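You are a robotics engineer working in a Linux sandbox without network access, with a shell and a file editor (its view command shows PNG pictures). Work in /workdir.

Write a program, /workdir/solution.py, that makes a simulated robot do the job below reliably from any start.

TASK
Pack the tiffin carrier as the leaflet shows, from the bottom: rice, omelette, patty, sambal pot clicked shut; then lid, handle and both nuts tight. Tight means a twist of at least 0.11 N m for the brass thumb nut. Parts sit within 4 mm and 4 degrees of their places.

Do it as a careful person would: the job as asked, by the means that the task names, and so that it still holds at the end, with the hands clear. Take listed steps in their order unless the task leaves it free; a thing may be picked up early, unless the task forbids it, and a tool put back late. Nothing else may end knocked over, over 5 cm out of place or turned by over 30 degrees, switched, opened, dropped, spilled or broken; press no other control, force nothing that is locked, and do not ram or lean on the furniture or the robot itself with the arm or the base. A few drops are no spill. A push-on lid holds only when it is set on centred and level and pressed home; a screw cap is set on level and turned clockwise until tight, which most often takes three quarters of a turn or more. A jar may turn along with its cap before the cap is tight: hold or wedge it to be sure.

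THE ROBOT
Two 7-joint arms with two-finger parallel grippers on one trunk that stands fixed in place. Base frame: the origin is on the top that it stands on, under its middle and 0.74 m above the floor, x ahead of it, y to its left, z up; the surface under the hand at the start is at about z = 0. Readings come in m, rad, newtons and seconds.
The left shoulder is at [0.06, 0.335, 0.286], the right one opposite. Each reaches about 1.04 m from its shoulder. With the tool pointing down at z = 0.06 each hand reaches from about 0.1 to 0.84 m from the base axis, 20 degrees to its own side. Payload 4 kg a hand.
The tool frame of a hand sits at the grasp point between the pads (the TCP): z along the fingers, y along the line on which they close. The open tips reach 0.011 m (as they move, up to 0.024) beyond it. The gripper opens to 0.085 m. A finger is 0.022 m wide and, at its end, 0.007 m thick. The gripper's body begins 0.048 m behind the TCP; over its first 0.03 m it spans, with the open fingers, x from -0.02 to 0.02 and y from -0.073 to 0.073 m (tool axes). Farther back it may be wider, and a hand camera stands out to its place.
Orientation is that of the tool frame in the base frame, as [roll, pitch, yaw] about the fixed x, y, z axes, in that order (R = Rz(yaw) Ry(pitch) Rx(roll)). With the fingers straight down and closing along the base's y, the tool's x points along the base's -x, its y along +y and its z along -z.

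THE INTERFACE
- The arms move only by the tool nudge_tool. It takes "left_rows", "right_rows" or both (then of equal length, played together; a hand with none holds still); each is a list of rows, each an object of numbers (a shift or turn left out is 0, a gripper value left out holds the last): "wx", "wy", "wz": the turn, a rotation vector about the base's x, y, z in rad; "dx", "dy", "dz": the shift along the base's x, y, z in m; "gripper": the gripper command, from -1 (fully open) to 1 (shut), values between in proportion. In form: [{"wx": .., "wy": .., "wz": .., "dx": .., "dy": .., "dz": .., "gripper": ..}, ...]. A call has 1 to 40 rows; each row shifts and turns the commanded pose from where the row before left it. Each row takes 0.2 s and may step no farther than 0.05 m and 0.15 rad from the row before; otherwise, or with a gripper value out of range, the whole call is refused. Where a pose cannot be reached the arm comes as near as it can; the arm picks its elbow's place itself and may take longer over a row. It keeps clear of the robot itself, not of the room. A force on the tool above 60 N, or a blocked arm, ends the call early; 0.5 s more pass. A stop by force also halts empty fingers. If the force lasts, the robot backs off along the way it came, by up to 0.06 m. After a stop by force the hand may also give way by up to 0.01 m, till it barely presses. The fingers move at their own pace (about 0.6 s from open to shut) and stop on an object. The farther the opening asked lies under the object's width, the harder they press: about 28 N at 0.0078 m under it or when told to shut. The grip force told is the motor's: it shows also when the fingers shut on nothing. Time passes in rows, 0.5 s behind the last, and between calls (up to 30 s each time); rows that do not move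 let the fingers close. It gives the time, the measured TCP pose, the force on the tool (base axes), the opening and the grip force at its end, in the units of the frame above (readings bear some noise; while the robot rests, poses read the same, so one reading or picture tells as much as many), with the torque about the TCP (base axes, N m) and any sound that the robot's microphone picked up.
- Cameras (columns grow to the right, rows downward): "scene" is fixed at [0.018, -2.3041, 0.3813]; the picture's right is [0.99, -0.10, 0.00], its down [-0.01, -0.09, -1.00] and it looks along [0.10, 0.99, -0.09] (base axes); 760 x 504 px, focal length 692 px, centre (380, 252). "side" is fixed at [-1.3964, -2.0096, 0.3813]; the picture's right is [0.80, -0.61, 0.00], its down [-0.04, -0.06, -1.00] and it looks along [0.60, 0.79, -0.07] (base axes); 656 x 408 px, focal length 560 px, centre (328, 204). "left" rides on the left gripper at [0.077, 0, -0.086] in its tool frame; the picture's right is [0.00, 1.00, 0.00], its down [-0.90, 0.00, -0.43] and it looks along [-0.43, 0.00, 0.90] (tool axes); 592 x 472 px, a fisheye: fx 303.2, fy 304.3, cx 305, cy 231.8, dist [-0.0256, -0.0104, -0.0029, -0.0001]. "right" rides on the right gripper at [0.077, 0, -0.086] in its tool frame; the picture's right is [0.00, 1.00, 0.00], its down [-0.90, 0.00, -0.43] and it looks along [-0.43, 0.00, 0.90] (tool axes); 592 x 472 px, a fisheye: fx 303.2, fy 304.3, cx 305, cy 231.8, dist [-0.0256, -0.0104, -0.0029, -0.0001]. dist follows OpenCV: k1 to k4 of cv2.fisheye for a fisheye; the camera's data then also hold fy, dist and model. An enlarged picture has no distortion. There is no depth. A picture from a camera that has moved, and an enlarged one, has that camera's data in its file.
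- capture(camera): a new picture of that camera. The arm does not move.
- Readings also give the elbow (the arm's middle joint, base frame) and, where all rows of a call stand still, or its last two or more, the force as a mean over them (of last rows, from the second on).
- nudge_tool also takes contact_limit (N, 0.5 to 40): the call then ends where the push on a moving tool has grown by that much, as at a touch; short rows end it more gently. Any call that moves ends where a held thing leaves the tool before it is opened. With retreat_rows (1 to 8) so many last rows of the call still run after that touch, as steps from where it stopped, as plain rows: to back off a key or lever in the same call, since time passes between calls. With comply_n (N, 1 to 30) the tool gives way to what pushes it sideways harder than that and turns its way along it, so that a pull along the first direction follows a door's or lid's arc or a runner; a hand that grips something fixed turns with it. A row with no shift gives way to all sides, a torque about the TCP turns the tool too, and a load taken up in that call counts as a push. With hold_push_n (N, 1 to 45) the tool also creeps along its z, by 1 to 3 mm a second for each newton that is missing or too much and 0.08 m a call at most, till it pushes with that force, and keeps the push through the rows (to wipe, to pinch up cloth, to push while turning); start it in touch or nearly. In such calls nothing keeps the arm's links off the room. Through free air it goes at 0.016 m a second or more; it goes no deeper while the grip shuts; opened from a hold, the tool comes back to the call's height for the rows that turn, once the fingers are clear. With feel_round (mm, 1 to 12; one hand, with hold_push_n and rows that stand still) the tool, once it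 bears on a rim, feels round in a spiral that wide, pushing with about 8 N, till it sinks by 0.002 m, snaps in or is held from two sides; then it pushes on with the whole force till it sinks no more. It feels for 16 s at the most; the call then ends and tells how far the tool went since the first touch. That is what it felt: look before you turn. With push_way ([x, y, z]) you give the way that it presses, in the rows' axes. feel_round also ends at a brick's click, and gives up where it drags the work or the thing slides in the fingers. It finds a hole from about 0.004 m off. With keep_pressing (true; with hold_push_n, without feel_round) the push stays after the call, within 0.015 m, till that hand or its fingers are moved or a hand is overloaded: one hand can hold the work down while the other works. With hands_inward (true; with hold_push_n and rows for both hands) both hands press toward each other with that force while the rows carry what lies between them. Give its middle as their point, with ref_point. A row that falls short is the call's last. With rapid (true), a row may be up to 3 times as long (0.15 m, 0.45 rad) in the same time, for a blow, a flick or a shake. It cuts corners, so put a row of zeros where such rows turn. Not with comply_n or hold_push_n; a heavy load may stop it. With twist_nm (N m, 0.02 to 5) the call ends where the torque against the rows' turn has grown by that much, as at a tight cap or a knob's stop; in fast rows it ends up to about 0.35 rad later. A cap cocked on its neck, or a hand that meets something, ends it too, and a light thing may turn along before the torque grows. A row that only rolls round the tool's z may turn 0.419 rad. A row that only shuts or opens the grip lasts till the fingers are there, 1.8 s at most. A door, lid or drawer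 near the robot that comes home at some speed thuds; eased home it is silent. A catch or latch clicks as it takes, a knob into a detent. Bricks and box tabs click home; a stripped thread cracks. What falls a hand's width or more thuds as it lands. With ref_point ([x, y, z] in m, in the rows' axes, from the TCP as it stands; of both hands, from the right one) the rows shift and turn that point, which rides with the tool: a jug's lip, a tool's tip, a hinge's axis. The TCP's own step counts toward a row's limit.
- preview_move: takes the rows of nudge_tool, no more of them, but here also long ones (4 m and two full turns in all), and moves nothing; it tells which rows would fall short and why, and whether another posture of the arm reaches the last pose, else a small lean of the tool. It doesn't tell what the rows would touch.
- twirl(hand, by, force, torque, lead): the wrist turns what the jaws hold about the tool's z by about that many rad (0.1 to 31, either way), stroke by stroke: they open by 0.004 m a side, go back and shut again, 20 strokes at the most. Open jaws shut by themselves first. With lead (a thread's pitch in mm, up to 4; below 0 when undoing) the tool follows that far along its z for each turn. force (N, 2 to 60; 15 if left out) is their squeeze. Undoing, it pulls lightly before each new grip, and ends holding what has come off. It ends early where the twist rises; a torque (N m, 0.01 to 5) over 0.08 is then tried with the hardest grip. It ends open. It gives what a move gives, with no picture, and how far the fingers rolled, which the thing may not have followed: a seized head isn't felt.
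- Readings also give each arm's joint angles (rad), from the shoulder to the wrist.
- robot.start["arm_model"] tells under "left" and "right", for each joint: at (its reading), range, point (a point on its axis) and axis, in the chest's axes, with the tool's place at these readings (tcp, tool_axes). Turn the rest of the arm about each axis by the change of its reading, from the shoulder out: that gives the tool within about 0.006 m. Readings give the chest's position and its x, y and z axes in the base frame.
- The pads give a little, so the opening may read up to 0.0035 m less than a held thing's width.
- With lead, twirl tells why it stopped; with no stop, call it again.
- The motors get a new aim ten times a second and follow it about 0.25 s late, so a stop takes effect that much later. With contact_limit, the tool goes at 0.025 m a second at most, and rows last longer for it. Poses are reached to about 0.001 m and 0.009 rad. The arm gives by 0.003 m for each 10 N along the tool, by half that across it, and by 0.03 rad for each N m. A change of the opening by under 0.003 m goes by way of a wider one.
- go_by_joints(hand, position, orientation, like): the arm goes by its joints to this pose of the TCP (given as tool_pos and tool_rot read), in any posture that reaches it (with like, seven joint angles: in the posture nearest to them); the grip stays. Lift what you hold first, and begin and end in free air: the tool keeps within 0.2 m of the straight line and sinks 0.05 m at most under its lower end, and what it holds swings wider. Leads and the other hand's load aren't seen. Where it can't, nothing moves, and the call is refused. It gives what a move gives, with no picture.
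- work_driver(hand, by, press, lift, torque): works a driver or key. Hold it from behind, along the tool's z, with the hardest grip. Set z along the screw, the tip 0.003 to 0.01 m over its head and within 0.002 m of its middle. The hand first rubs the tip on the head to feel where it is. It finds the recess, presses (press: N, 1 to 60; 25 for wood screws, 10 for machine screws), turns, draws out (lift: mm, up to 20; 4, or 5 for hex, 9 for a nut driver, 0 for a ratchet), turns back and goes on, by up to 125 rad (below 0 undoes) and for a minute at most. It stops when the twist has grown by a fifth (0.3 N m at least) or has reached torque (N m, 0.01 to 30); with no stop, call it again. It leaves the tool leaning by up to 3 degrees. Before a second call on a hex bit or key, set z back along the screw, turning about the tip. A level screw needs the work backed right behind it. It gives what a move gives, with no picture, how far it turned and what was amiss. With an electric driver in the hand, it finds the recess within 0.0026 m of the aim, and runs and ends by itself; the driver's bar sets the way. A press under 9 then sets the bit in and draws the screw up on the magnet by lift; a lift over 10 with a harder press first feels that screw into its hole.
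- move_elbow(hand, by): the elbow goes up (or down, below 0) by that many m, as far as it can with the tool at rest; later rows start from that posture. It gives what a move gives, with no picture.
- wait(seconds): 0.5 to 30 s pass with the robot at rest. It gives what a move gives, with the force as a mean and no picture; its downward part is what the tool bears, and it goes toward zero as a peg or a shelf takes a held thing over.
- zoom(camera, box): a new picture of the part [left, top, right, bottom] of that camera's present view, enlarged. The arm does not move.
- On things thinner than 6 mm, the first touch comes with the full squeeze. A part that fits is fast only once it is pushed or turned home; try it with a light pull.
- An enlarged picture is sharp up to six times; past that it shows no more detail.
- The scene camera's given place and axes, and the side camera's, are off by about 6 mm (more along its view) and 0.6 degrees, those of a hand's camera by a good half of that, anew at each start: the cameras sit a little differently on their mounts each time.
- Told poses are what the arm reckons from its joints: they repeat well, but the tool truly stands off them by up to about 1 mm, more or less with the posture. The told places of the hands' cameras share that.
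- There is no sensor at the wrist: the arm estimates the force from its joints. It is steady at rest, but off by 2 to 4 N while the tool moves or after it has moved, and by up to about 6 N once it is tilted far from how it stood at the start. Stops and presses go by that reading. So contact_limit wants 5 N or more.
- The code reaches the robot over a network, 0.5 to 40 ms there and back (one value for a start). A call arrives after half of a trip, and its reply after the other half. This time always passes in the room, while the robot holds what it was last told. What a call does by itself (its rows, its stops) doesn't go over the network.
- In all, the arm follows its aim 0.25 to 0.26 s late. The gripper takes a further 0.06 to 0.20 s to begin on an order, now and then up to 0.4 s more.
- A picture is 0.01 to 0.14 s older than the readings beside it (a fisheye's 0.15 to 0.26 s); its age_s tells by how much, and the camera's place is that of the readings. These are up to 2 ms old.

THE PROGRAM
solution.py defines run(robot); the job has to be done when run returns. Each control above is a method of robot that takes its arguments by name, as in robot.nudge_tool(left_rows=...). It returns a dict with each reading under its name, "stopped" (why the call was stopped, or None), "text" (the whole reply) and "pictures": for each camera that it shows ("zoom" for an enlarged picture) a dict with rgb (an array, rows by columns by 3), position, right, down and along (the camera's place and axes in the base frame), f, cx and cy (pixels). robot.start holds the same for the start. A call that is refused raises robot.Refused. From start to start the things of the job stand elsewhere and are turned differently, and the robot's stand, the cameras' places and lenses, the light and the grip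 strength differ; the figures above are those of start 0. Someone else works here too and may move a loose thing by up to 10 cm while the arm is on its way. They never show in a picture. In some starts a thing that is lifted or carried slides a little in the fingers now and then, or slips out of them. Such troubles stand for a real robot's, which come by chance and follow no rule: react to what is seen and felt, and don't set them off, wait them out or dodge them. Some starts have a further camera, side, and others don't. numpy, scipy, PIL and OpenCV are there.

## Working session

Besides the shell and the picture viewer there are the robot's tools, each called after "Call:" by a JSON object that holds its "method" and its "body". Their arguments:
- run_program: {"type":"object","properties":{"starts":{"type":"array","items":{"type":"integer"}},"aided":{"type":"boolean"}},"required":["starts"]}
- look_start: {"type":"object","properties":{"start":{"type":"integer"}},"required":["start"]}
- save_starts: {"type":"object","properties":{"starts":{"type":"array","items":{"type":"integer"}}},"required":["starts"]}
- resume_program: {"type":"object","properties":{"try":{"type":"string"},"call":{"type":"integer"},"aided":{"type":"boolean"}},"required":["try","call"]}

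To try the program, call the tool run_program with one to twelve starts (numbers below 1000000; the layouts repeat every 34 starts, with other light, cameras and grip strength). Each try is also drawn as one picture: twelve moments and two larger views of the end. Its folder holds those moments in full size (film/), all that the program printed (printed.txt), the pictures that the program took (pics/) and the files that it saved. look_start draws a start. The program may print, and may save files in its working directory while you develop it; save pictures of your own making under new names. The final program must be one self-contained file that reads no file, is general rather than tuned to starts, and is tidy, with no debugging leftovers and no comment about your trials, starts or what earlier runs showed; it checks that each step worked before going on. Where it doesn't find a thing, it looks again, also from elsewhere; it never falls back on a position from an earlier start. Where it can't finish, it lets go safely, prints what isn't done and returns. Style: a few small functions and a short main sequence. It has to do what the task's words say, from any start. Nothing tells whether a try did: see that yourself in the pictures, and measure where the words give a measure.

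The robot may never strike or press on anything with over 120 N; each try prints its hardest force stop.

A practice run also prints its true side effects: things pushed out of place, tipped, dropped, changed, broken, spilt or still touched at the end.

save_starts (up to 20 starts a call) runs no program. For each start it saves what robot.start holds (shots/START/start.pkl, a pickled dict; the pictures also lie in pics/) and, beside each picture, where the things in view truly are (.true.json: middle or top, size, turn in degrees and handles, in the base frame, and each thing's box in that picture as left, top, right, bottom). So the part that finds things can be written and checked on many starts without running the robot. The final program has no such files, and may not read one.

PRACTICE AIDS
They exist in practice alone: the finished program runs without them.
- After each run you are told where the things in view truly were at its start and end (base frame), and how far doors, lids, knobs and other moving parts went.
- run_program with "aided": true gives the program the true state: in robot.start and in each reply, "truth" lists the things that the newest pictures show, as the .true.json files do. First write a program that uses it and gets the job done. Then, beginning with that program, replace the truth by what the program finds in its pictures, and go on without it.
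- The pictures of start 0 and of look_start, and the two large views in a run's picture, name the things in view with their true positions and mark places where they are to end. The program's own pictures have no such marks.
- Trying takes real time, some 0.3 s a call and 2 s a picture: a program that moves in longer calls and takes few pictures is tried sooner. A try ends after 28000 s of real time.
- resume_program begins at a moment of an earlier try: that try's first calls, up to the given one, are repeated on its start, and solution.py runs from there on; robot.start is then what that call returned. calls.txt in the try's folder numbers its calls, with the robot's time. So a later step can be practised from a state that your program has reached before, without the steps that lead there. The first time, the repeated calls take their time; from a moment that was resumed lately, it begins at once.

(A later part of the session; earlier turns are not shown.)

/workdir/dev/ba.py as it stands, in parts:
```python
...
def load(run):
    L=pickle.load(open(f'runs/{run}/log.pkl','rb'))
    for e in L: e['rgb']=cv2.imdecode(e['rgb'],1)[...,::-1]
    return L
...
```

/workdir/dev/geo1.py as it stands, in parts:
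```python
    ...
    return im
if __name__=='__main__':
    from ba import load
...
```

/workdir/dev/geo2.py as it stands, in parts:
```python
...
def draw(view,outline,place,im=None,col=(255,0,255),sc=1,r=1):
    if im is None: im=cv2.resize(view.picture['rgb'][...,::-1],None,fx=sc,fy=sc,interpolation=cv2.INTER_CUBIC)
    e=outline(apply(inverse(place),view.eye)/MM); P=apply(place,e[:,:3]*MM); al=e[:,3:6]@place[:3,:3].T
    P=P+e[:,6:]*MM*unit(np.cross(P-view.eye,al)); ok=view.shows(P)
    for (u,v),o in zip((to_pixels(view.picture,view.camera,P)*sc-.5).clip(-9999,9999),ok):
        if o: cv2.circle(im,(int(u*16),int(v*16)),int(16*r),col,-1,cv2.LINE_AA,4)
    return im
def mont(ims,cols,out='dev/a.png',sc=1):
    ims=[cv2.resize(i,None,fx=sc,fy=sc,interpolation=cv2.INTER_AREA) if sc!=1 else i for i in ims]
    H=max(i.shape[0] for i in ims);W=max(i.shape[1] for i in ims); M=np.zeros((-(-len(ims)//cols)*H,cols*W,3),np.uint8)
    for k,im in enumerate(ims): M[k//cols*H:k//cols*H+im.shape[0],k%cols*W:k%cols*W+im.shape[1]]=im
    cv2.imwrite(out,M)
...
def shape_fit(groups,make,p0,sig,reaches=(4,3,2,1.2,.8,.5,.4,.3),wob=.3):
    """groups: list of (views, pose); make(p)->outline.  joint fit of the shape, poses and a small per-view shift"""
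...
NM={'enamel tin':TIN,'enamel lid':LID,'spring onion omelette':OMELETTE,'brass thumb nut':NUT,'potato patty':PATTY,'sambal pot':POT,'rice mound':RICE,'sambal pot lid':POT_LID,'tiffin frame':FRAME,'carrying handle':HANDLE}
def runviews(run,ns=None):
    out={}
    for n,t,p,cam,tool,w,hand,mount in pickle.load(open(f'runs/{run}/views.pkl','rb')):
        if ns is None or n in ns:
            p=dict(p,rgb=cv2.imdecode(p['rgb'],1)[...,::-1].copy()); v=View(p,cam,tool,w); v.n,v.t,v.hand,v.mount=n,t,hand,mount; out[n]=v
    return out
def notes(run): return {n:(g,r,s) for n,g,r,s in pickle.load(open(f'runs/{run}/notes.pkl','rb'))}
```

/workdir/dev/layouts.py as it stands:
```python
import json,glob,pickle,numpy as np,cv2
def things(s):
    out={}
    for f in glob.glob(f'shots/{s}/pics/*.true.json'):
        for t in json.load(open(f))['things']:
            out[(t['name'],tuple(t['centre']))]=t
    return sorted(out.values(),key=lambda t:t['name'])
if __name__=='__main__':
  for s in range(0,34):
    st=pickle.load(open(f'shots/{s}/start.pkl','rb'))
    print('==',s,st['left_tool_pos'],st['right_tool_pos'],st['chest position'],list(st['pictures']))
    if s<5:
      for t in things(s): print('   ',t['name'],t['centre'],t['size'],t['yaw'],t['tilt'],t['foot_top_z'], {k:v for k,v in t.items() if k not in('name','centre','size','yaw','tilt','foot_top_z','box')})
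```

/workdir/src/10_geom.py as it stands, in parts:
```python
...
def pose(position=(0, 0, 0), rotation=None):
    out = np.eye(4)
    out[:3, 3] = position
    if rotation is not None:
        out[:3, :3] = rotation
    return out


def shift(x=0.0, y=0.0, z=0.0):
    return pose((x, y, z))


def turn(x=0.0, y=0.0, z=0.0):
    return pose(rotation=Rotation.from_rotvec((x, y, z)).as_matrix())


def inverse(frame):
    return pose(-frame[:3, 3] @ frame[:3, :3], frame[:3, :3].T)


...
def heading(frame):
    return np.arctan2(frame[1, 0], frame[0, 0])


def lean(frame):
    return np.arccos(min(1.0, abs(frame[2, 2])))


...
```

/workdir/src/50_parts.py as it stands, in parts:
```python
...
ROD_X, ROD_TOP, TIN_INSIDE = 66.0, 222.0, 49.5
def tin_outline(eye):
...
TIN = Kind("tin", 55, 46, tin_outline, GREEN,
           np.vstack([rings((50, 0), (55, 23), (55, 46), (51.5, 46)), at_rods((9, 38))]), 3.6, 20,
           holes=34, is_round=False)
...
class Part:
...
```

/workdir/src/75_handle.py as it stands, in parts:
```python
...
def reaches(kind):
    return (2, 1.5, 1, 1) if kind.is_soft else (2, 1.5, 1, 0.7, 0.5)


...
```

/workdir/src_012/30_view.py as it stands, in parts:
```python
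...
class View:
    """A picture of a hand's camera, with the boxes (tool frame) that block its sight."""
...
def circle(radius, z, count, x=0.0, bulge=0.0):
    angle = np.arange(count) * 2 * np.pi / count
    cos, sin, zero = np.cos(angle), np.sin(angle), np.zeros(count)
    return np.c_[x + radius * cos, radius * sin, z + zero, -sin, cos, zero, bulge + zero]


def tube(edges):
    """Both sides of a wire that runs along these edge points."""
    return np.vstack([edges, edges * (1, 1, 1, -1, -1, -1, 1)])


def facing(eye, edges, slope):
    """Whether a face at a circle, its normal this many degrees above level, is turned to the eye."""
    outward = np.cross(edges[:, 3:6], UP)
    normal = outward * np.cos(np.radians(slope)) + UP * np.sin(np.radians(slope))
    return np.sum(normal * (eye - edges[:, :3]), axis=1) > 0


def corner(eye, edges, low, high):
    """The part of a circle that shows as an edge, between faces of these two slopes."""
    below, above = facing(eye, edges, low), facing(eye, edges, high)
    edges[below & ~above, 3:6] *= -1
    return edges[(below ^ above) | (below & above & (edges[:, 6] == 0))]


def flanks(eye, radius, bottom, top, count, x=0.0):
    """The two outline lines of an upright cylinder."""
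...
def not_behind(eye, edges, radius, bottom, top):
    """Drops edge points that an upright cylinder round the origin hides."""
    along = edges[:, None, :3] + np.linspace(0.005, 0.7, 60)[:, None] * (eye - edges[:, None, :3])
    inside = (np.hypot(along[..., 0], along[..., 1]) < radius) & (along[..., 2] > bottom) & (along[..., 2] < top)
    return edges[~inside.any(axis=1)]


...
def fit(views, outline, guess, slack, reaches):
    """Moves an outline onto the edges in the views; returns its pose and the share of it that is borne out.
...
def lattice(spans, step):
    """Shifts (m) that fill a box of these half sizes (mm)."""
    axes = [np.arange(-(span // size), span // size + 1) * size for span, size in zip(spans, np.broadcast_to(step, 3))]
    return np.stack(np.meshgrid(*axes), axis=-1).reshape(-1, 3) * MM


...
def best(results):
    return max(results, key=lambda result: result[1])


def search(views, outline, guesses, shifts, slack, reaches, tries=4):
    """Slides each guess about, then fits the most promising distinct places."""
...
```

View /workdir/dev/a.png

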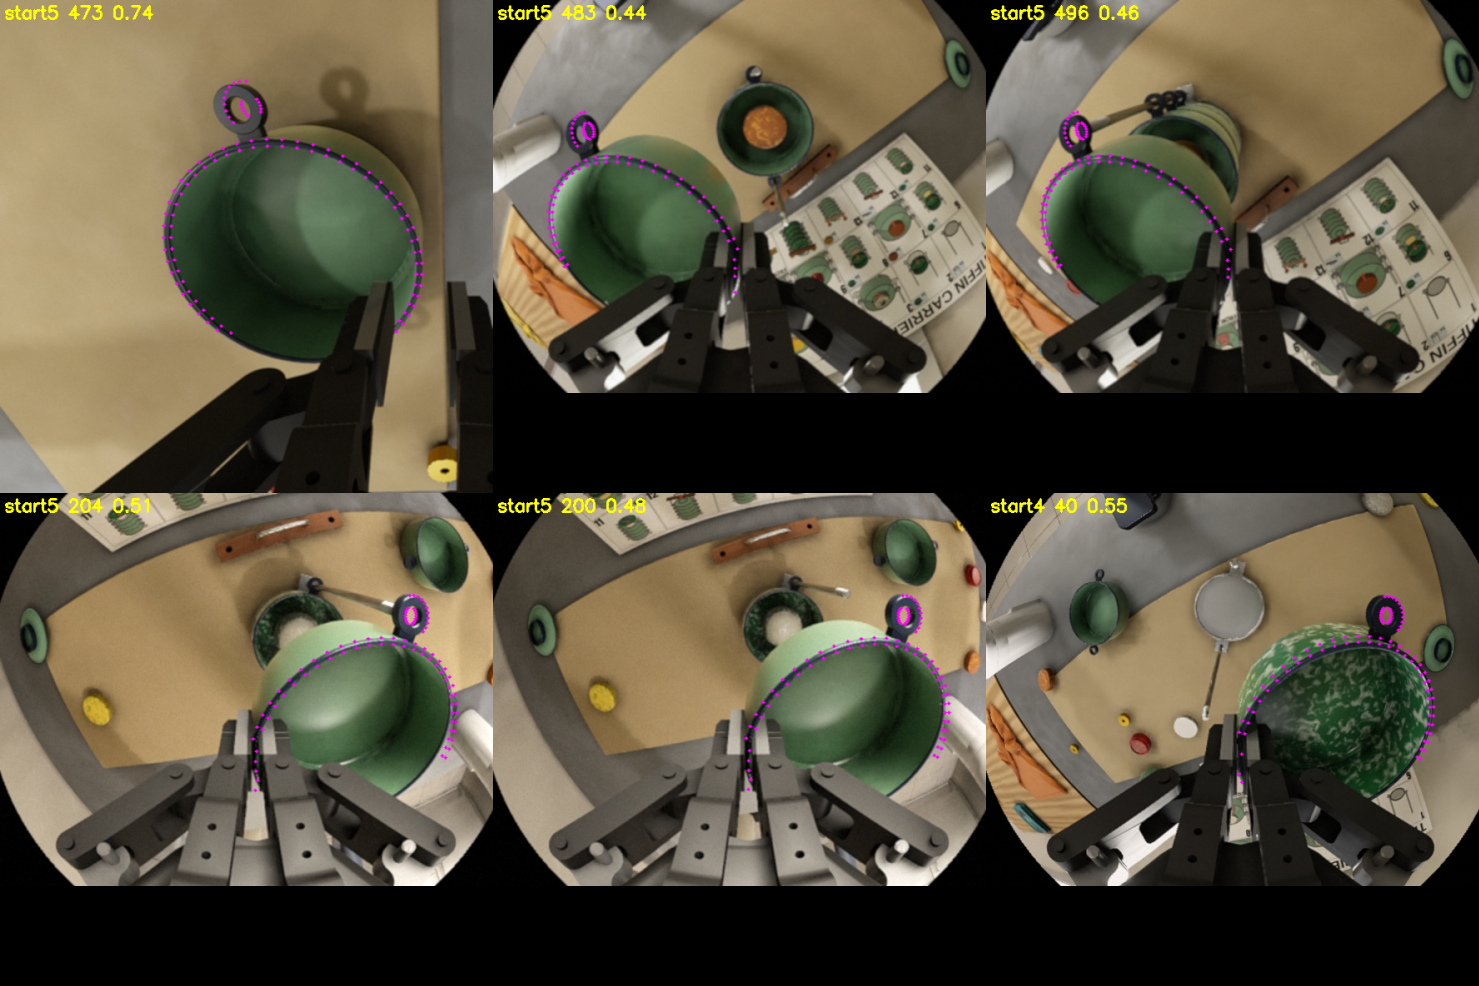

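```bash
cd /workdir; cat > dev/mk_bench.py <<'E'
exec(open('dev/geo2.py').read())
import re
out=[]
for r in sorted(glob.glob('runs/012_*')+glob.glob('runs/011_*')):
    T=open(r+'/out.txt').read().split('\n'); run=r[5:]; V=runviews(run); N=notes(run); kind=None; prev=None
    for i,l in enumerate(T):
        m=re.match(r'\[(\d+) \d+s\]\s+(.*)',l)
        if not m: continue
        n,s=int(m[1]),m[2]
        if s.startswith('PACK'): kind=s[5:]
        what=None
        if s.startswith('hold'): what,k='hold',kind
        g=re.match(r'locate (.*?) \d\.\d\d',s)
        if g and 'ONCARRIER neg' not in T[i+1]: what,k=('table' if 'plan' in T[i-1] else 'carrier'),g[1]
        if what and n in V and n in N:
            v=V[n]; K=[a for a in NM.values() if a.name==k][0]; mid=Part(K,N[n][1]).middle
            c=[t for t in v.t if NM.get(t['name']) is K]
            if not c: continue
            t=min(c,key=lambda t:np.linalg.norm(t['centre']-mid))
            if np.linalg.norm(t['centre']-mid)>.02: continue
            out.append((run,n,what,k,v.picture,v.camera,v.tool,v.screens,N[n][0],t))
pickle.dump([o for o in out if o[3] in('tin','handle')],open('/tmp/bench.pkl','wb'))
pickle.dump([o for o in out if o[3] not in('tin','handle')],open('/tmp/bench2.pkl','wb'))
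import collections; print(collections.Counter((o[2],o[3]) for o in out)); print(out[1][-1])
E
python dev/mk_bench.py; ls -la /tmp/bench*
```

```text
Counter({('hold', 'tin'): 186, ('carrier', 'tin'): 131, ('carrier', 'nut'): 72, ('hold', 'nut'): 54, ('table', 'tin'): 51, ('hold', 'handle'): 40, ('hold', 'omelette'): 36, ('table', 'rice'): 32, ('hold', 'rice'): 32, ('table', 'nut'): 32, ('hold', 'patty'): 30, ('hold', 'sambal pot'): 30, ('carrier', 'sambal pot'): 29, ('hold', 'pot lid'): 27, ('hold', 'lid'): 27, ('table', 'omelette'): 24, ('carrier', 'rice'): 23, ('carrier', 'omelette'): 23, ('carrier', 'patty'): 20, ('table', 'patty'): 18, ('carrier', 'pot lid'): 18, ('carrier', 'lid'): 18, ('carrier', 'handle'): 18, ('table', 'pot lid'): 17, ('table', 'sambal pot'): 11, ('table', 'handle'): 11, ('table', 'lid'): 10})
{'name': 'enamel tin', 'centre': [0.302, -0.154, 0.309], 'size': [0.15, 0.11, 0.046], 'yaw': -1.0, 'tilt': 1, 'foot_top_z': [0.285, 0.333]}
-rw-r--r-- 1 agent agent 405611082 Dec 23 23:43 /tmp/bench.pkl
-rw-r--r-- 1 agent agent 613239106 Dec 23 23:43 /tmp/bench2.pkl
```

```bash
cd /workdir; cat > dev/t_tinshape.py <<'E'
exec(open('dev/geo2.py').read())
B=[b for b in pickle.load(open('/tmp/bench.pkl','rb')) if b[2]=='hold' and b[3]=='tin' and b[-1]['tilt']<=1]
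G=[]
for run,n,w,k,p,cam,tool,scr,g,t in B[::4]:
    v=View(p,cam,tool,scr); P,s=fit([v],tin_outline,g,(2,.5,2,1,2,2),(3,2,1.5,1,.7,.5))
    if s>.58 and lean(P)<.02: G.append(([v],P))
print(len(G))
def make(p):
    def o(eye):
        return np.vstack([tin_outline(eye),corner(eye,circle(p['r'],p['z'],72,bulge=p['b']),-90,0),flanks(eye,p['rw'],10,30,6)])
    return o
import io,contextlib
b=io.StringIO()
with contextlib.redirect_stdout(b): p,poses,_=shape_fit(G,make,dict(r=48,z=4,b=4,rw=52.5),dict(z=.5),reaches=(4,3,2,1.5,1.2,.8,.5,.4),wob=.05)
print(b.getvalue().split('\n')[0])
mont([draw(g[0][0],make(p),P,sc=1.5)[150:600] for g,P in list(zip(G,poses))[::5][:6]],2)
E
python dev/t_tinshape.py
```

```text
31
{'r': 50.14, 'z': 4.69, 'b': 3.83, 'rw': 54.36} inl 0.58 wob [0. 0. 0.]
```

View /workdir/dev/a.png

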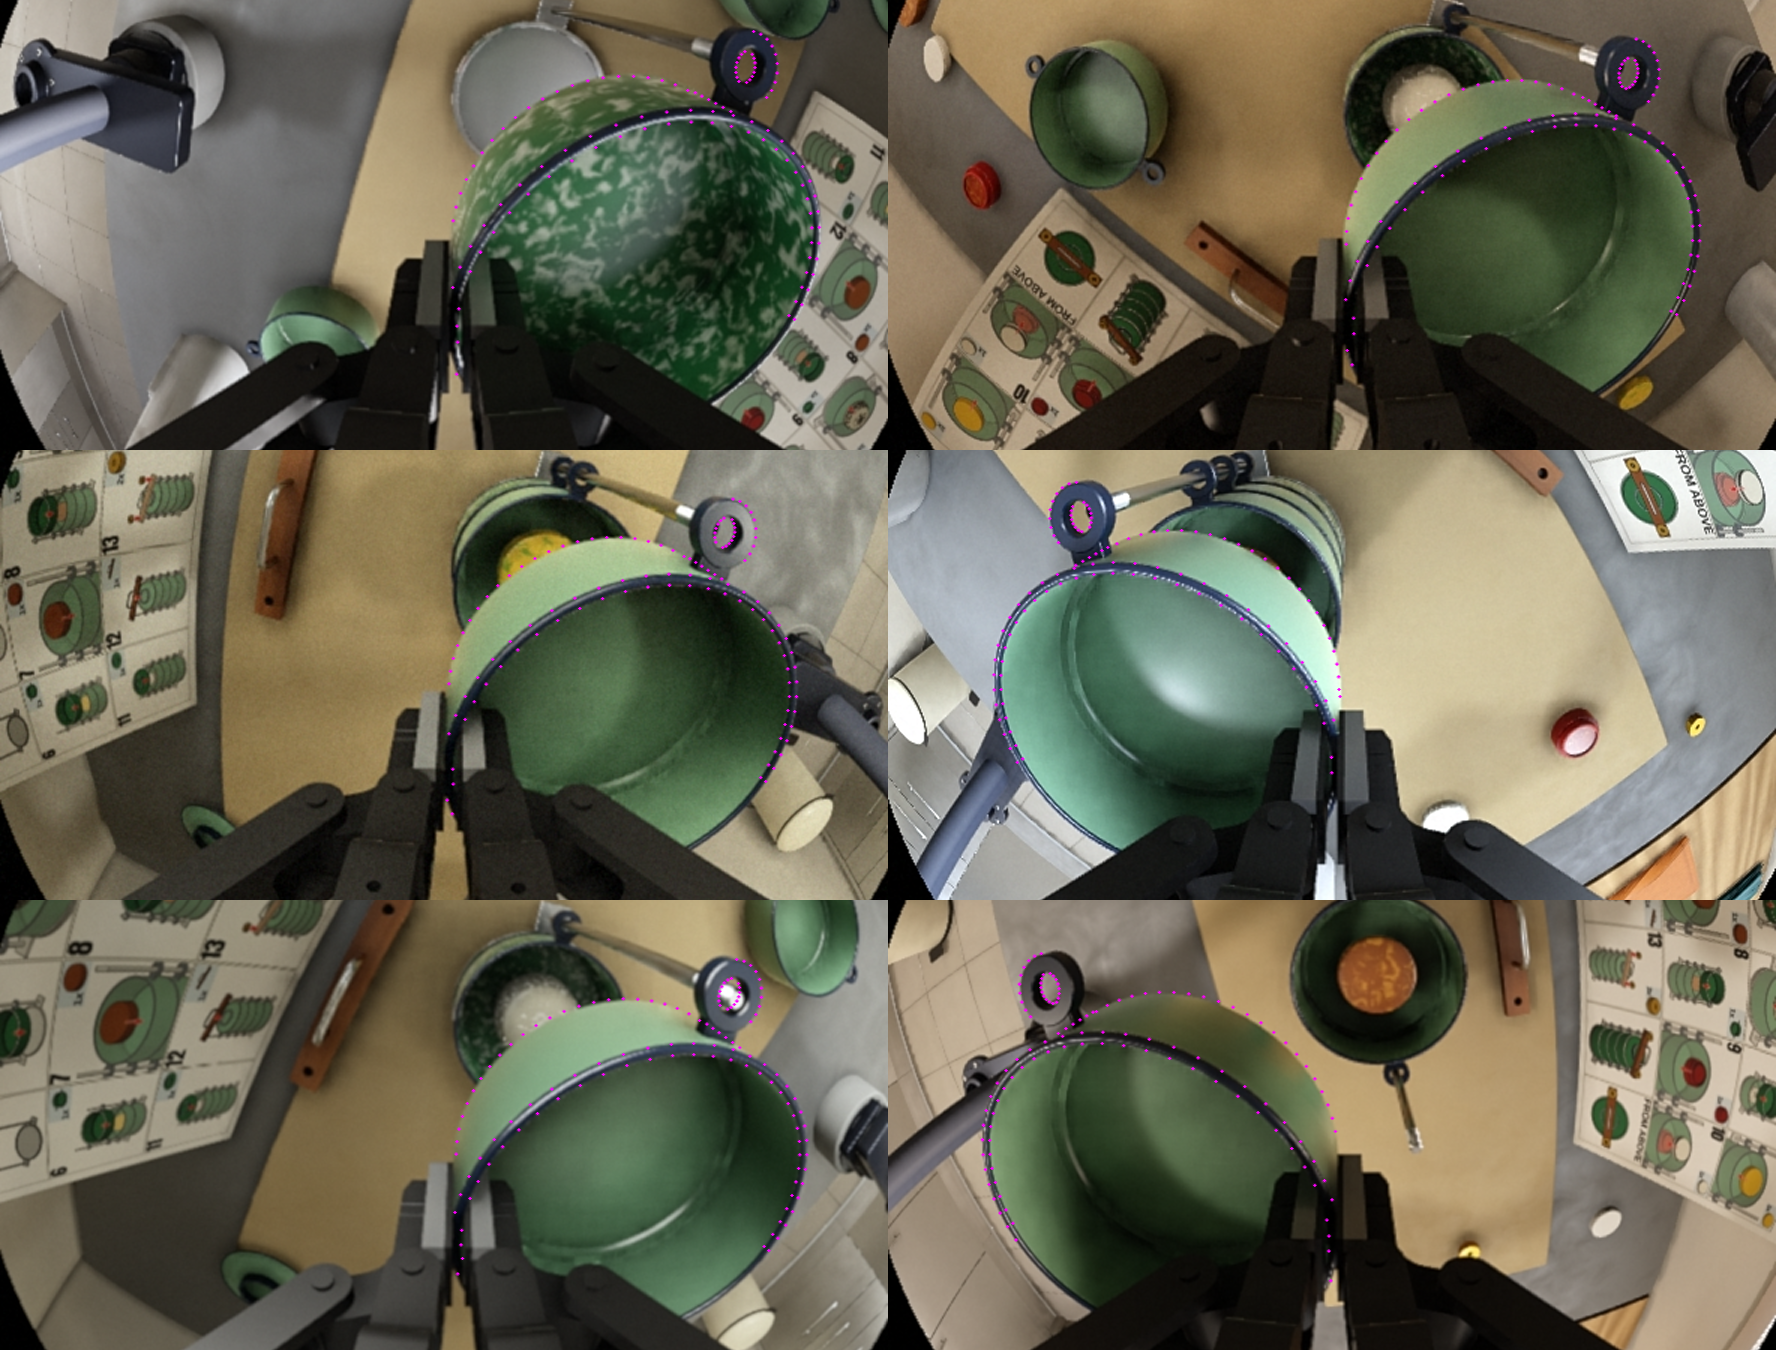

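```bash
cd /workdir; cat > dev/t_tinshape.py <<'E'
exec(open('dev/geo2.py').read())
B=[b for b in pickle.load(open('/tmp/bench.pkl','rb')) if b[3]=='tin' and b[-1]['tilt']<=1 and b[2]!='carrier']
def make(p):
    def outline(eye):
        rows = [tube(circle(53.6, 44.9, 60, bulge=1.22))]
        for x in (ROD_X, -ROD_X):
            top, foot, hole_top, hole_foot = circle(p['r'], p['zt'], 24, x),circle(p['r2'], p['zf'], 24, x), circle(p['rh'], p['zht'], 24, x), circle(p['rh'], p['zhf'], 24, x)
            rim=np.vstack([top[~facing(eye, top, -10)],foot[facing(eye,foot,-10)]])
            ear = np.vstack([rim[abs(rim[:, 0]) > 61], hole_top[facing(eye, hole_top, -20)], hole_foot[~facing(eye, hole_foot, 20)]])
            rows.append(not_behind(eye, ear, 55, 0, 46))
        return np.vstack(rows+[corner(eye,circle(p['rb'],p['zb'],72,bulge=p['b']),-90,0)])
    return outline
import io,contextlib
for what,step in (('hold',4),('table',1)):
  G=[]
  for run,n,w,k,p,cam,tool,scr,g,t in [b for b in B if b[2]==what][::step]:
    v=View(p,cam,tool,scr); P,s=fit([v],tin_outline,g,(2,.5,2,1,2,2) if what=='hold' else (3,3,.7,1.5,1.5,4),(3,2,1.5,1,.7,.5))
    if s>.58 and lean(P)<.02: G.append(([v],P))
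  b=io.StringIO()
  with contextlib.redirect_stdout(b): p,poses,_=shape_fit(G,make,dict(r=9,r2=9,zt=37.9,zf=33.8,rh=4.55,zht=37.9,zhf=33.8,rb=50,zb=4.7,b=3.8),dict(r=.3,r2=.3,zb=.5),reaches=(2,1.5,1.2,.8,.5,.4),wob=.05)
  print(len(G),b.getvalue().split('\n')[0])
mont([draw(g[0][0],make(p),P,sc=1) for g,P in list(zip(G,poses))[::5][:6]],3)
E
python dev/t_tinshape.py
```

```text
31 {'r': 8.91, 'r2': 8.86, 'zt': 37.65, 'zf': 32.74, 'rh': 4.47, 'zht': 37.6, 'zhf': 34.25, 'rb': 51.28, 'zb': 5.39, 'b': 2.82} inl 0.67 wob [0. 0. 0.]
35 {'r': 8.8, 'r2': 9.01, 'zt': 37.77, 'zf': 32.96, 'rh': 5.05, 'zht': 38.85, 'zhf': 32.67, 'rb': 52.18, 'zb': 6.46, 'b': 1.94} inl 0.8 wob [0. 0. 0.]
```

View /workdir/dev/a.png

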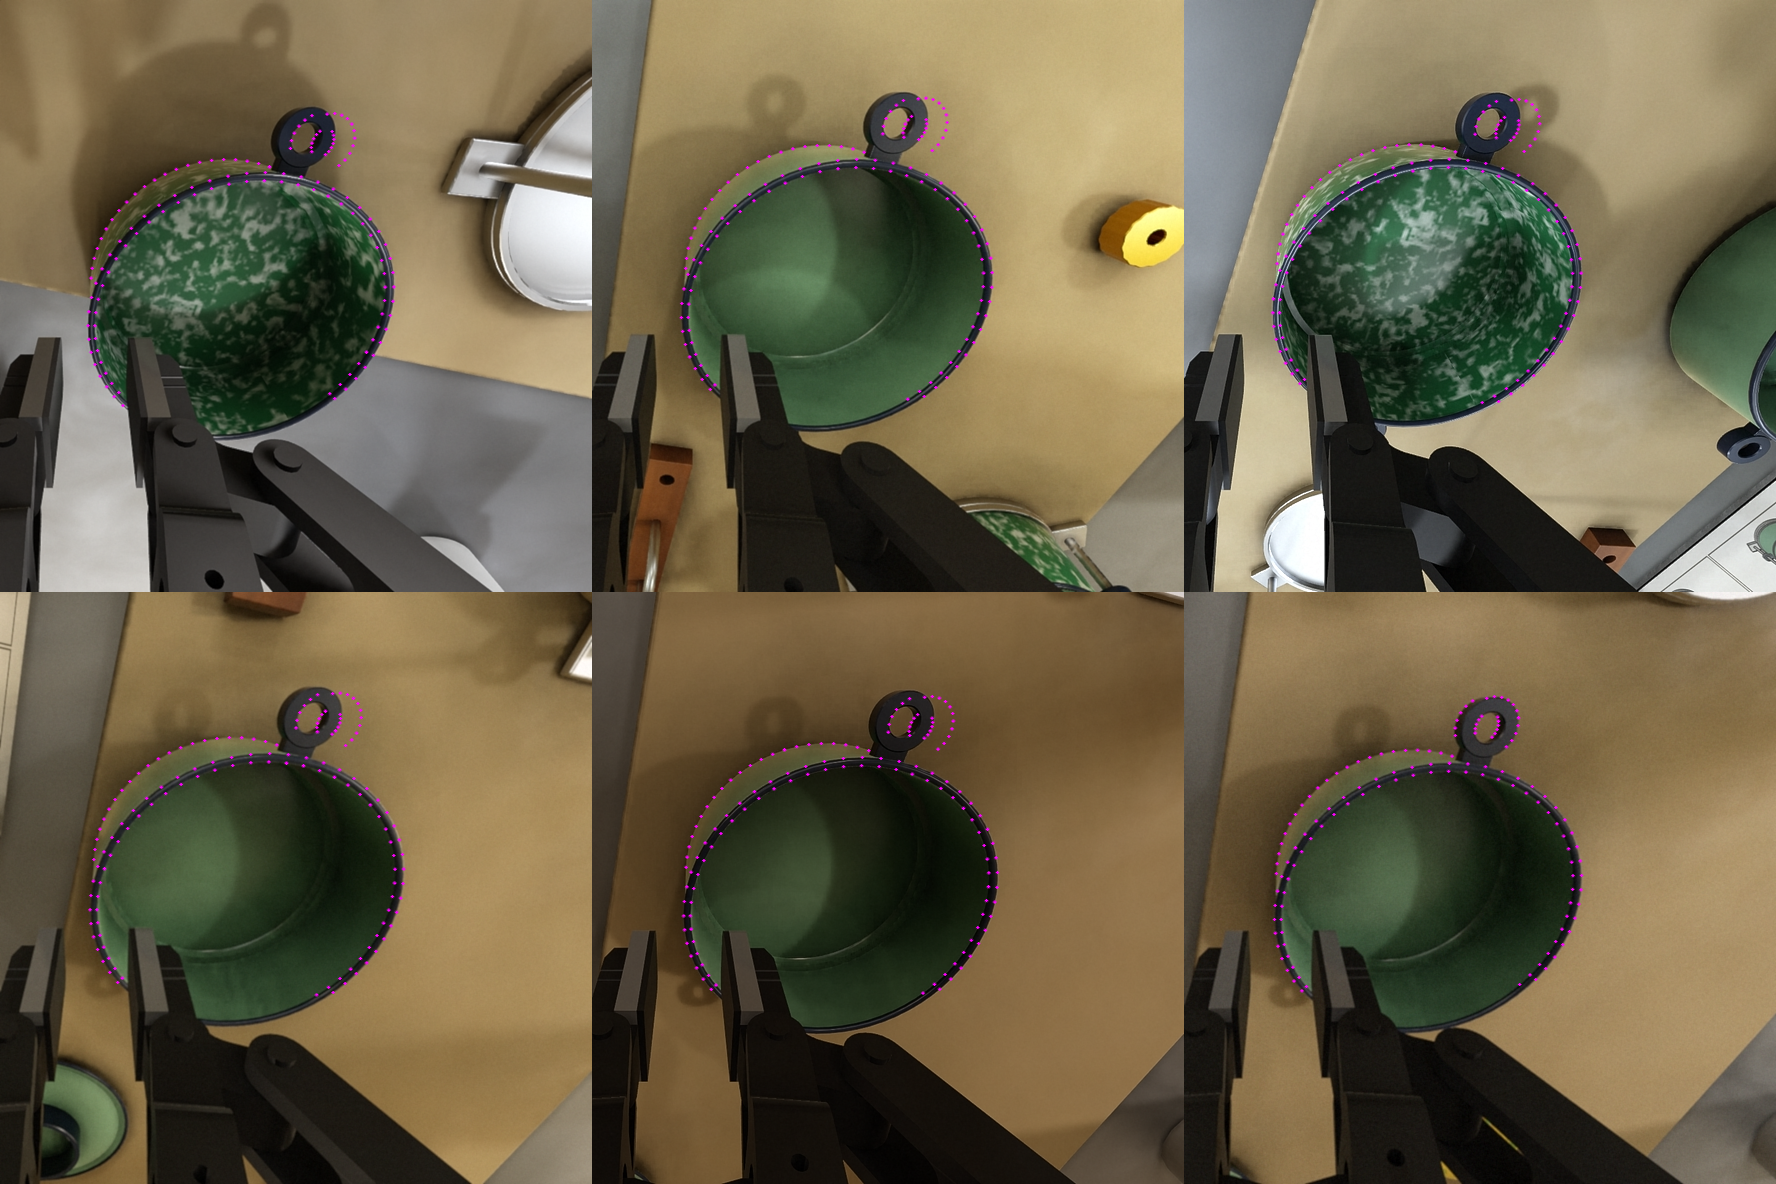

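```bash
cd /workdir; cat > dev/t_tin.py <<'E'
exec(open('dev/geo2.py').read())
import time
cv2.setNumThreads(1)
B=[b for b in pickle.load(open('/tmp/bench.pkl','rb')) if b[3]=='tin']
def make(n=24,foot=1,base=1,nb=48):
    def outline(eye):
        rows = [tube(circle(53.6, 44.9, 60, bulge=1.22))]
        for x in (ROD_X, -ROD_X):
            top, low, hole_top, hole_foot = circle(8.9, 37.7, n, x),circle(8.9, 32.9, n, x), circle(4.5, 37.7, n, x), circle(4.5, 34.1, n, x)
            rim=np.vstack([top[~facing(eye, top, -10)]]+[low[facing(eye,low,-10)]]*foot)
            ear = np.vstack([rim[abs(rim[:, 0]) > 61], hole_top[facing(eye, hole_top, -20)], hole_foot[~facing(eye, hole_foot, 20)]])
            rows.append(not_behind(eye, ear, 55, 0, 46))
        return np.vstack(rows+[corner(eye,circle(51.3,5.4,nb,bulge=2.8),-90,0)]*base)
    return outline
VAR=dict(old=tin_outline,ear=make(24,1,0),ear32=make(32,1,0),base=make(24,1,1,72),base32=make(32,1,1,72))
def err(P,t): return np.r_[np.linalg.norm((Part(TIN,P).middle-t['centre'])[:2])*1e3,abs(P[2,3]-(t['foot_top_z'][0]+.055*np.sin(lean(P))))*1e3,abs(np.degrees(lean(P))-t['tilt']),abs((np.degrees(heading(P))-t['yaw']+90)%180-90)]
def rep(name,E,S,t0):
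    E=np.array(E); print('%-8s'%name,'med',np.median(E,0),'p95',np.percentile(E,95,0),'max',E.max(0),'bad',int(np.sum((E[:,0]>2)|(E[:,2]>2.5)|(E[:,3]>1.5))),'/',len(E),'score',np.percentile(S,[0,5,50]),'%.2fs'%((time.time()-t0)/len(E)),flush=True)
def truthpose(v,g,t):
    P=pose(np.array(t['centre'])-[0,0,.023])@turn(z=np.radians(t['yaw'])+np.pi*round((heading(g)-np.radians(t['yaw']))/np.pi)); return P
if __name__=='__main__':
  what=sys.argv[1]
  for name,o in VAR.items():
    rng=np.random.default_rng(0); E=[];S=[];t0=time.time()
    for run,n,w,k,p,cam,tool,scr,g,t in B:
        if w!=what or t['tilt']>1: continue
        v=View(p,cam,tool,scr); P=truthpose(v,g,t)
        if what=='hold':
            hold=inverse(P)@tool; hold=hold@turn(y=rng.normal(0,.02))@shift(rng.normal(0,.0015),0,rng.normal(0,.0015)); hold=turn(z=rng.normal(0,.015))@hold
            guesses=[tool@turn(y=a)@inverse(hold) for a in (0,.1,-.1)]; slack=(2,.5,2,1,2,2)
            R=[fit([v],o,guesses[0],slack,(3,*reaches(TIN))),search([v],o,guesses,lattice((6,0,8),1)@tool[:3,:3].T,slack,reaches(TIN))]
            Q,s=R[int(R[1][1]>R[0][1]+.05)]
        else:
            G=shift(*rng.normal(0,.002,2))@P@turn(z=rng.uniform(-.08,.08))
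            Q,s=search([v],o,[G@turn(z=a) for a in (np.arange(-2,3)*.035 if what=='table' else [0])] if what=='table' else [shift(*rng.normal(0,.001,2))@P@turn(z=rng.normal(0,.01))],lattice((9,9,0),1),(3,3,.7,1.5,1.5,4),reaches(TIN),tries=8)
        E.append(err(Q,t)); S.append(s)
    rep(name,E,S,t0)
E
export OMP_NUM_THREADS=1 OPENBLAS_NUM_THREADS=1; (python dev/t_tin.py hold > /tmp/h.txt &  python dev/t_tin.py table > /tmp/t.txt; python dev/t_tin.py carrier > /tmp/c.txt; wait); cat /tmp/h.txt; echo; cat /tmp/t.txt; echo; cat /tmp/c.txt
```

```text
old      med [0.56 0.74 0.51 0.27] p95 [1.34 2.94 1.56 1.39] max [2.49 6.46 4.75 3.65] bad 14 / 181 score [0.42 0.48 0.62] 0.21s
ear      med [0.52 0.72 0.43 0.29] p95 [1.22 3.01 1.51 1.33] max [ 1.71 12.87  6.46  3.5 ] bad 10 / 181 score [0.42 0.5  0.65] 0.26s
ear32    med [0.53 0.69 0.45 0.27] p95 [1.31 3.4  1.58 0.94] max [ 1.7  12.75  6.39  3.07] bad 10 / 181 score [0.42 0.51 0.67] 0.23s
base     med [0.5  0.56 0.41 0.25] p95 [1.15 2.18 1.31 1.36] max [2.11 3.48 4.29 3.6 ] bad 9 / 181 score [0.41 0.48 0.65] 0.21s
base32   med [0.49 0.57 0.41 0.25] p95 [1.11 2.21 1.23 1.34] max [1.72 5.21 2.68 3.59] bad 9 / 181 score [0.42 0.48 0.66] 0.26s

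old      med [0.53 0.45 0.22 0.22] p95 [1.16 0.8  0.54 0.65] max [1.37 1.   0.69 0.75] bad 0 / 42 score [0.59 0.67 0.84] 0.38s
ear      med [0.53 0.44 0.18 0.22] p95 [1.14 0.75 0.48 0.64] max [1.35 1.07 0.72 0.69] bad 0 / 42 score [0.64 0.72 0.86] 0.40s
ear32    med [0.53 0.46 0.2  0.23] p95 [1.13 0.76 0.45 0.64] max [1.34 1.08 0.66 5.63] bad 1 / 42 score [0.62 0.73 0.87] 0.45s
base     med [0.57 0.52 0.23 0.24] p95 [1.1  0.85 0.49 0.64] max [1.3  1.15 0.64 0.67] bad 0 / 42 score [0.62 0.72 0.83] 0.53s
base32   med [0.58 0.54 0.22 0.25] p95 [1.1  0.86 0.48 0.65] max [1.29 1.12 0.59 0.68] bad 0 / 42 score [0.64 0.73 0.84] 0.54s

old      med [0.64 0.37 0.23 0.23] p95 [1.32 0.9  0.6  0.56] max [1.98 1.19 0.72 0.8 ] bad 0 / 131 score [0.5  0.62 0.75] 0.34s
ear      med [0.64 0.39 0.21 0.22] p95 [1.34 0.88 0.54 0.53] max [2.03 1.09 0.66 0.82] bad 1 / 131 score [0.53 0.62 0.77] 0.31s
ear32    med [0.64 0.43 0.24 0.22] p95 [1.35 0.94 0.59 0.53] max [2.05 1.1  0.67 0.63] bad 1 / 131 score [0.51 0.6  0.76] 0.37s
base     med [0.65 0.46 0.22 0.23] p95 [1.31 0.87 0.56 0.54] max [2.1  1.89 1.75 0.79] bad 2 / 131 score [0.42 0.62 0.76] 0.39s
base32   med [0.65 0.48 0.22 0.24] p95 [1.32 0.88 0.55 0.55] max [2.11 1.38 1.15 0.78] bad 2 / 131 score [0.45 0.61 0.75] 0.41s
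```

```bash
cd /workdir; diff -r src src_012 | grep -c '^[<>]'; cat src/*.py > /tmp/all.py; python -m py_compile /tmp/all.py && echo ok; ls -la /tmp/bench*.pkl; cat > dev/t_tin2.py <<'E'
import sys; A=sys.argv[1:]; __name__='x'
exec(open('dev/t_tin.py').read())
o=VAR['base32']; slack=(2,.5,2,1,2,2)
def old(v,hold):
    tool=v.tool; guesses=[tool@turn(y=a)@inverse(hold) for a in (0,.1,-.1)]
    R=[fit([v],o,guesses[0],slack,(3,*reaches(TIN))),search([v],o,guesses,lattice((6,0,8),1)@tool[:3,:3].T,slack,reaches(TIN))]
    return R[int(R[1][1]>R[0][1]+.05)]
def yaw(v,hold):
    Q,s=old(v,hold)
    return best([(Q,s)]+[fit([v],o,Q@turn(z=a),slack,reaches(TIN)) for a in (-.06,0,.06)])
def more(v,hold):
    tool=v.tool; guesses=[tool@turn(y=a)@inverse(hold)@turn(z=b) for a in (0,.05,-.05,.1,-.1) for b in (0,.04,-.04)]
    R=[fit([v],o,guesses[0],slack,(3,*reaches(TIN))),search([v],o,guesses,lattice((6,0,8),1)@tool[:3,:3].T,slack,reaches(TIN),tries=8)]
    return R[int(R[1][1]>R[0][1]+.02)]
for name in A:
  for big in (0,1):
    rng=np.random.default_rng(0); E=[];S=[];t0=time.time(); bad=[]
    for run,n,w,k,p,cam,tool,scr,g,t in B:
        if w!='hold' or t['tilt']>1: continue
        v=View(p,cam,tool,scr); P=truthpose(v,g,t); f=1+1.5*big
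        hold=inverse(P)@tool; hold=hold@turn(y=rng.normal(0,.02*f))@shift(rng.normal(0,.001*f),0,rng.normal(0,.0012*f)); hold=turn(z=rng.normal(0,.008*f))@hold
        Q,s=globals()[name](v,hold); e=err(Q,t); E.append(e); S.append(s)
        if e[0]>2 or e[2]>2.5 or e[3]>1.5: bad.append((run[4:],n,e.round(1).tolist(),round(float(s),2)))
    rep(name+str(big),E,S,t0); print('   ',bad[:8])
E
export OMP_NUM_THREADS=1 OPENBLAS_NUM_THREADS=1; (python dev/t_tin2.py old yaw > /tmp/h.txt &  python dev/t_tin2.py more > /tmp/t.txt; wait); cat /tmp/h.txt /tmp/t.txt
```

```text
111
ok
-rw-r--r-- 1 agent agent 405611082 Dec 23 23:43 /tmp/bench.pkl
-rw-r--r-- 1 agent agent 613239106 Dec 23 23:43 /tmp/bench2.pkl
old0     med [0.5  0.49 0.38 0.23] p95 [1.09 1.93 0.85 0.78] max [1.68 2.85 2.04 1.7 ] bad 1 / 181 score [0.45 0.51 0.67] 0.32s
    [('start5', 559, [0.4, 1.7, 1.2, 1.7], 0.48)]
old1     med [0.52 0.77 0.46 0.27] p95 [1.24 2.41 1.97 2.07] max [2.06 3.65 3.92 3.75] bad 23 / 181 score [0.38 0.45 0.61] 0.34s
    [('start10', 37, [2.1, 2.8, 0.6, 0.2], 0.53), ('start13', 42, [0.3, 1.1, 3.4, 0.4], 0.53), ('start13', 55, [0.2, 0.8, 3.5, 0.4], 0.51), ('start13', 260, [0.4, 1.1, 0.5, 3.8], 0.57), ('start17', 46, [0.2, 0.2, 0.6, 1.7], 0.58), ('start17', 195, [0.7, 0.3, 0.3, 2.1], 0.59), ('start17', 204, [0.8, 0.1, 0.4, 1.7], 0.6), ('start26', 140, [0.2, 0.5, 0.0, 3.5], 0.55)]
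yaw0     med [0.52 0.49 0.38 0.23] p95 [1.11 1.91 0.84 0.8 ] max [1.68 2.85 1.75 1.73] bad 1 / 181 score [0.46 0.53 0.69] 0.41s
    [('start5', 559, [0.4, 1.8, 1.2, 1.7], 0.5)]
yaw1     med [0.53 0.67 0.45 0.25] p95 [1.21 2.4  1.93 1.02] max [2.17 3.64 4.04 2.21] bad 9 / 181 score [0.43 0.47 0.66] 0.41s
    [('start10', 37, [2.2, 3.6, 0.3, 0.1], 0.54), ('start13', 42, [0.3, 1.2, 3.1, 0.3], 0.54), ('start13', 55, [0.2, 0.6, 3.5, 0.2], 0.52), ('start26', 58, [1.0, 2.4, 1.9, 2.0], 0.53), ('start3', 242, [0.7, 2.2, 3.0, 2.2], 0.46), ('start4', 118, [0.2, 2.1, 0.5, 2.1], 0.48), ('start5', 559, [0.6, 2.3, 1.2, 1.8], 0.53), ('start7', 64, [1.9, 1.2, 3.7, 1.4], 0.46)]
more0    med [0.5  0.49 0.38 0.23] p95 [1.09 1.97 0.84 0.93] max [2.04 2.46 1.81 1.66] bad 2 / 181 score [0.47 0.53 0.68] 0.73s
    [('start10', 46, [2.0, 2.5, 1.8, 0.9], 0.55), ('start5', 559, [0.6, 2.3, 1.1, 1.7], 0.53)]
more1    med [0.49 0.6  0.42 0.23] p95 [1.08 1.91 0.94 0.84] max [1.53 3.21 1.65 1.52] bad 1 / 181 score [0.46 0.53 0.68] 0.53s
    [('start5', 36, [0.8, 0.4, 1.5, 1.5], 0.54)]
```

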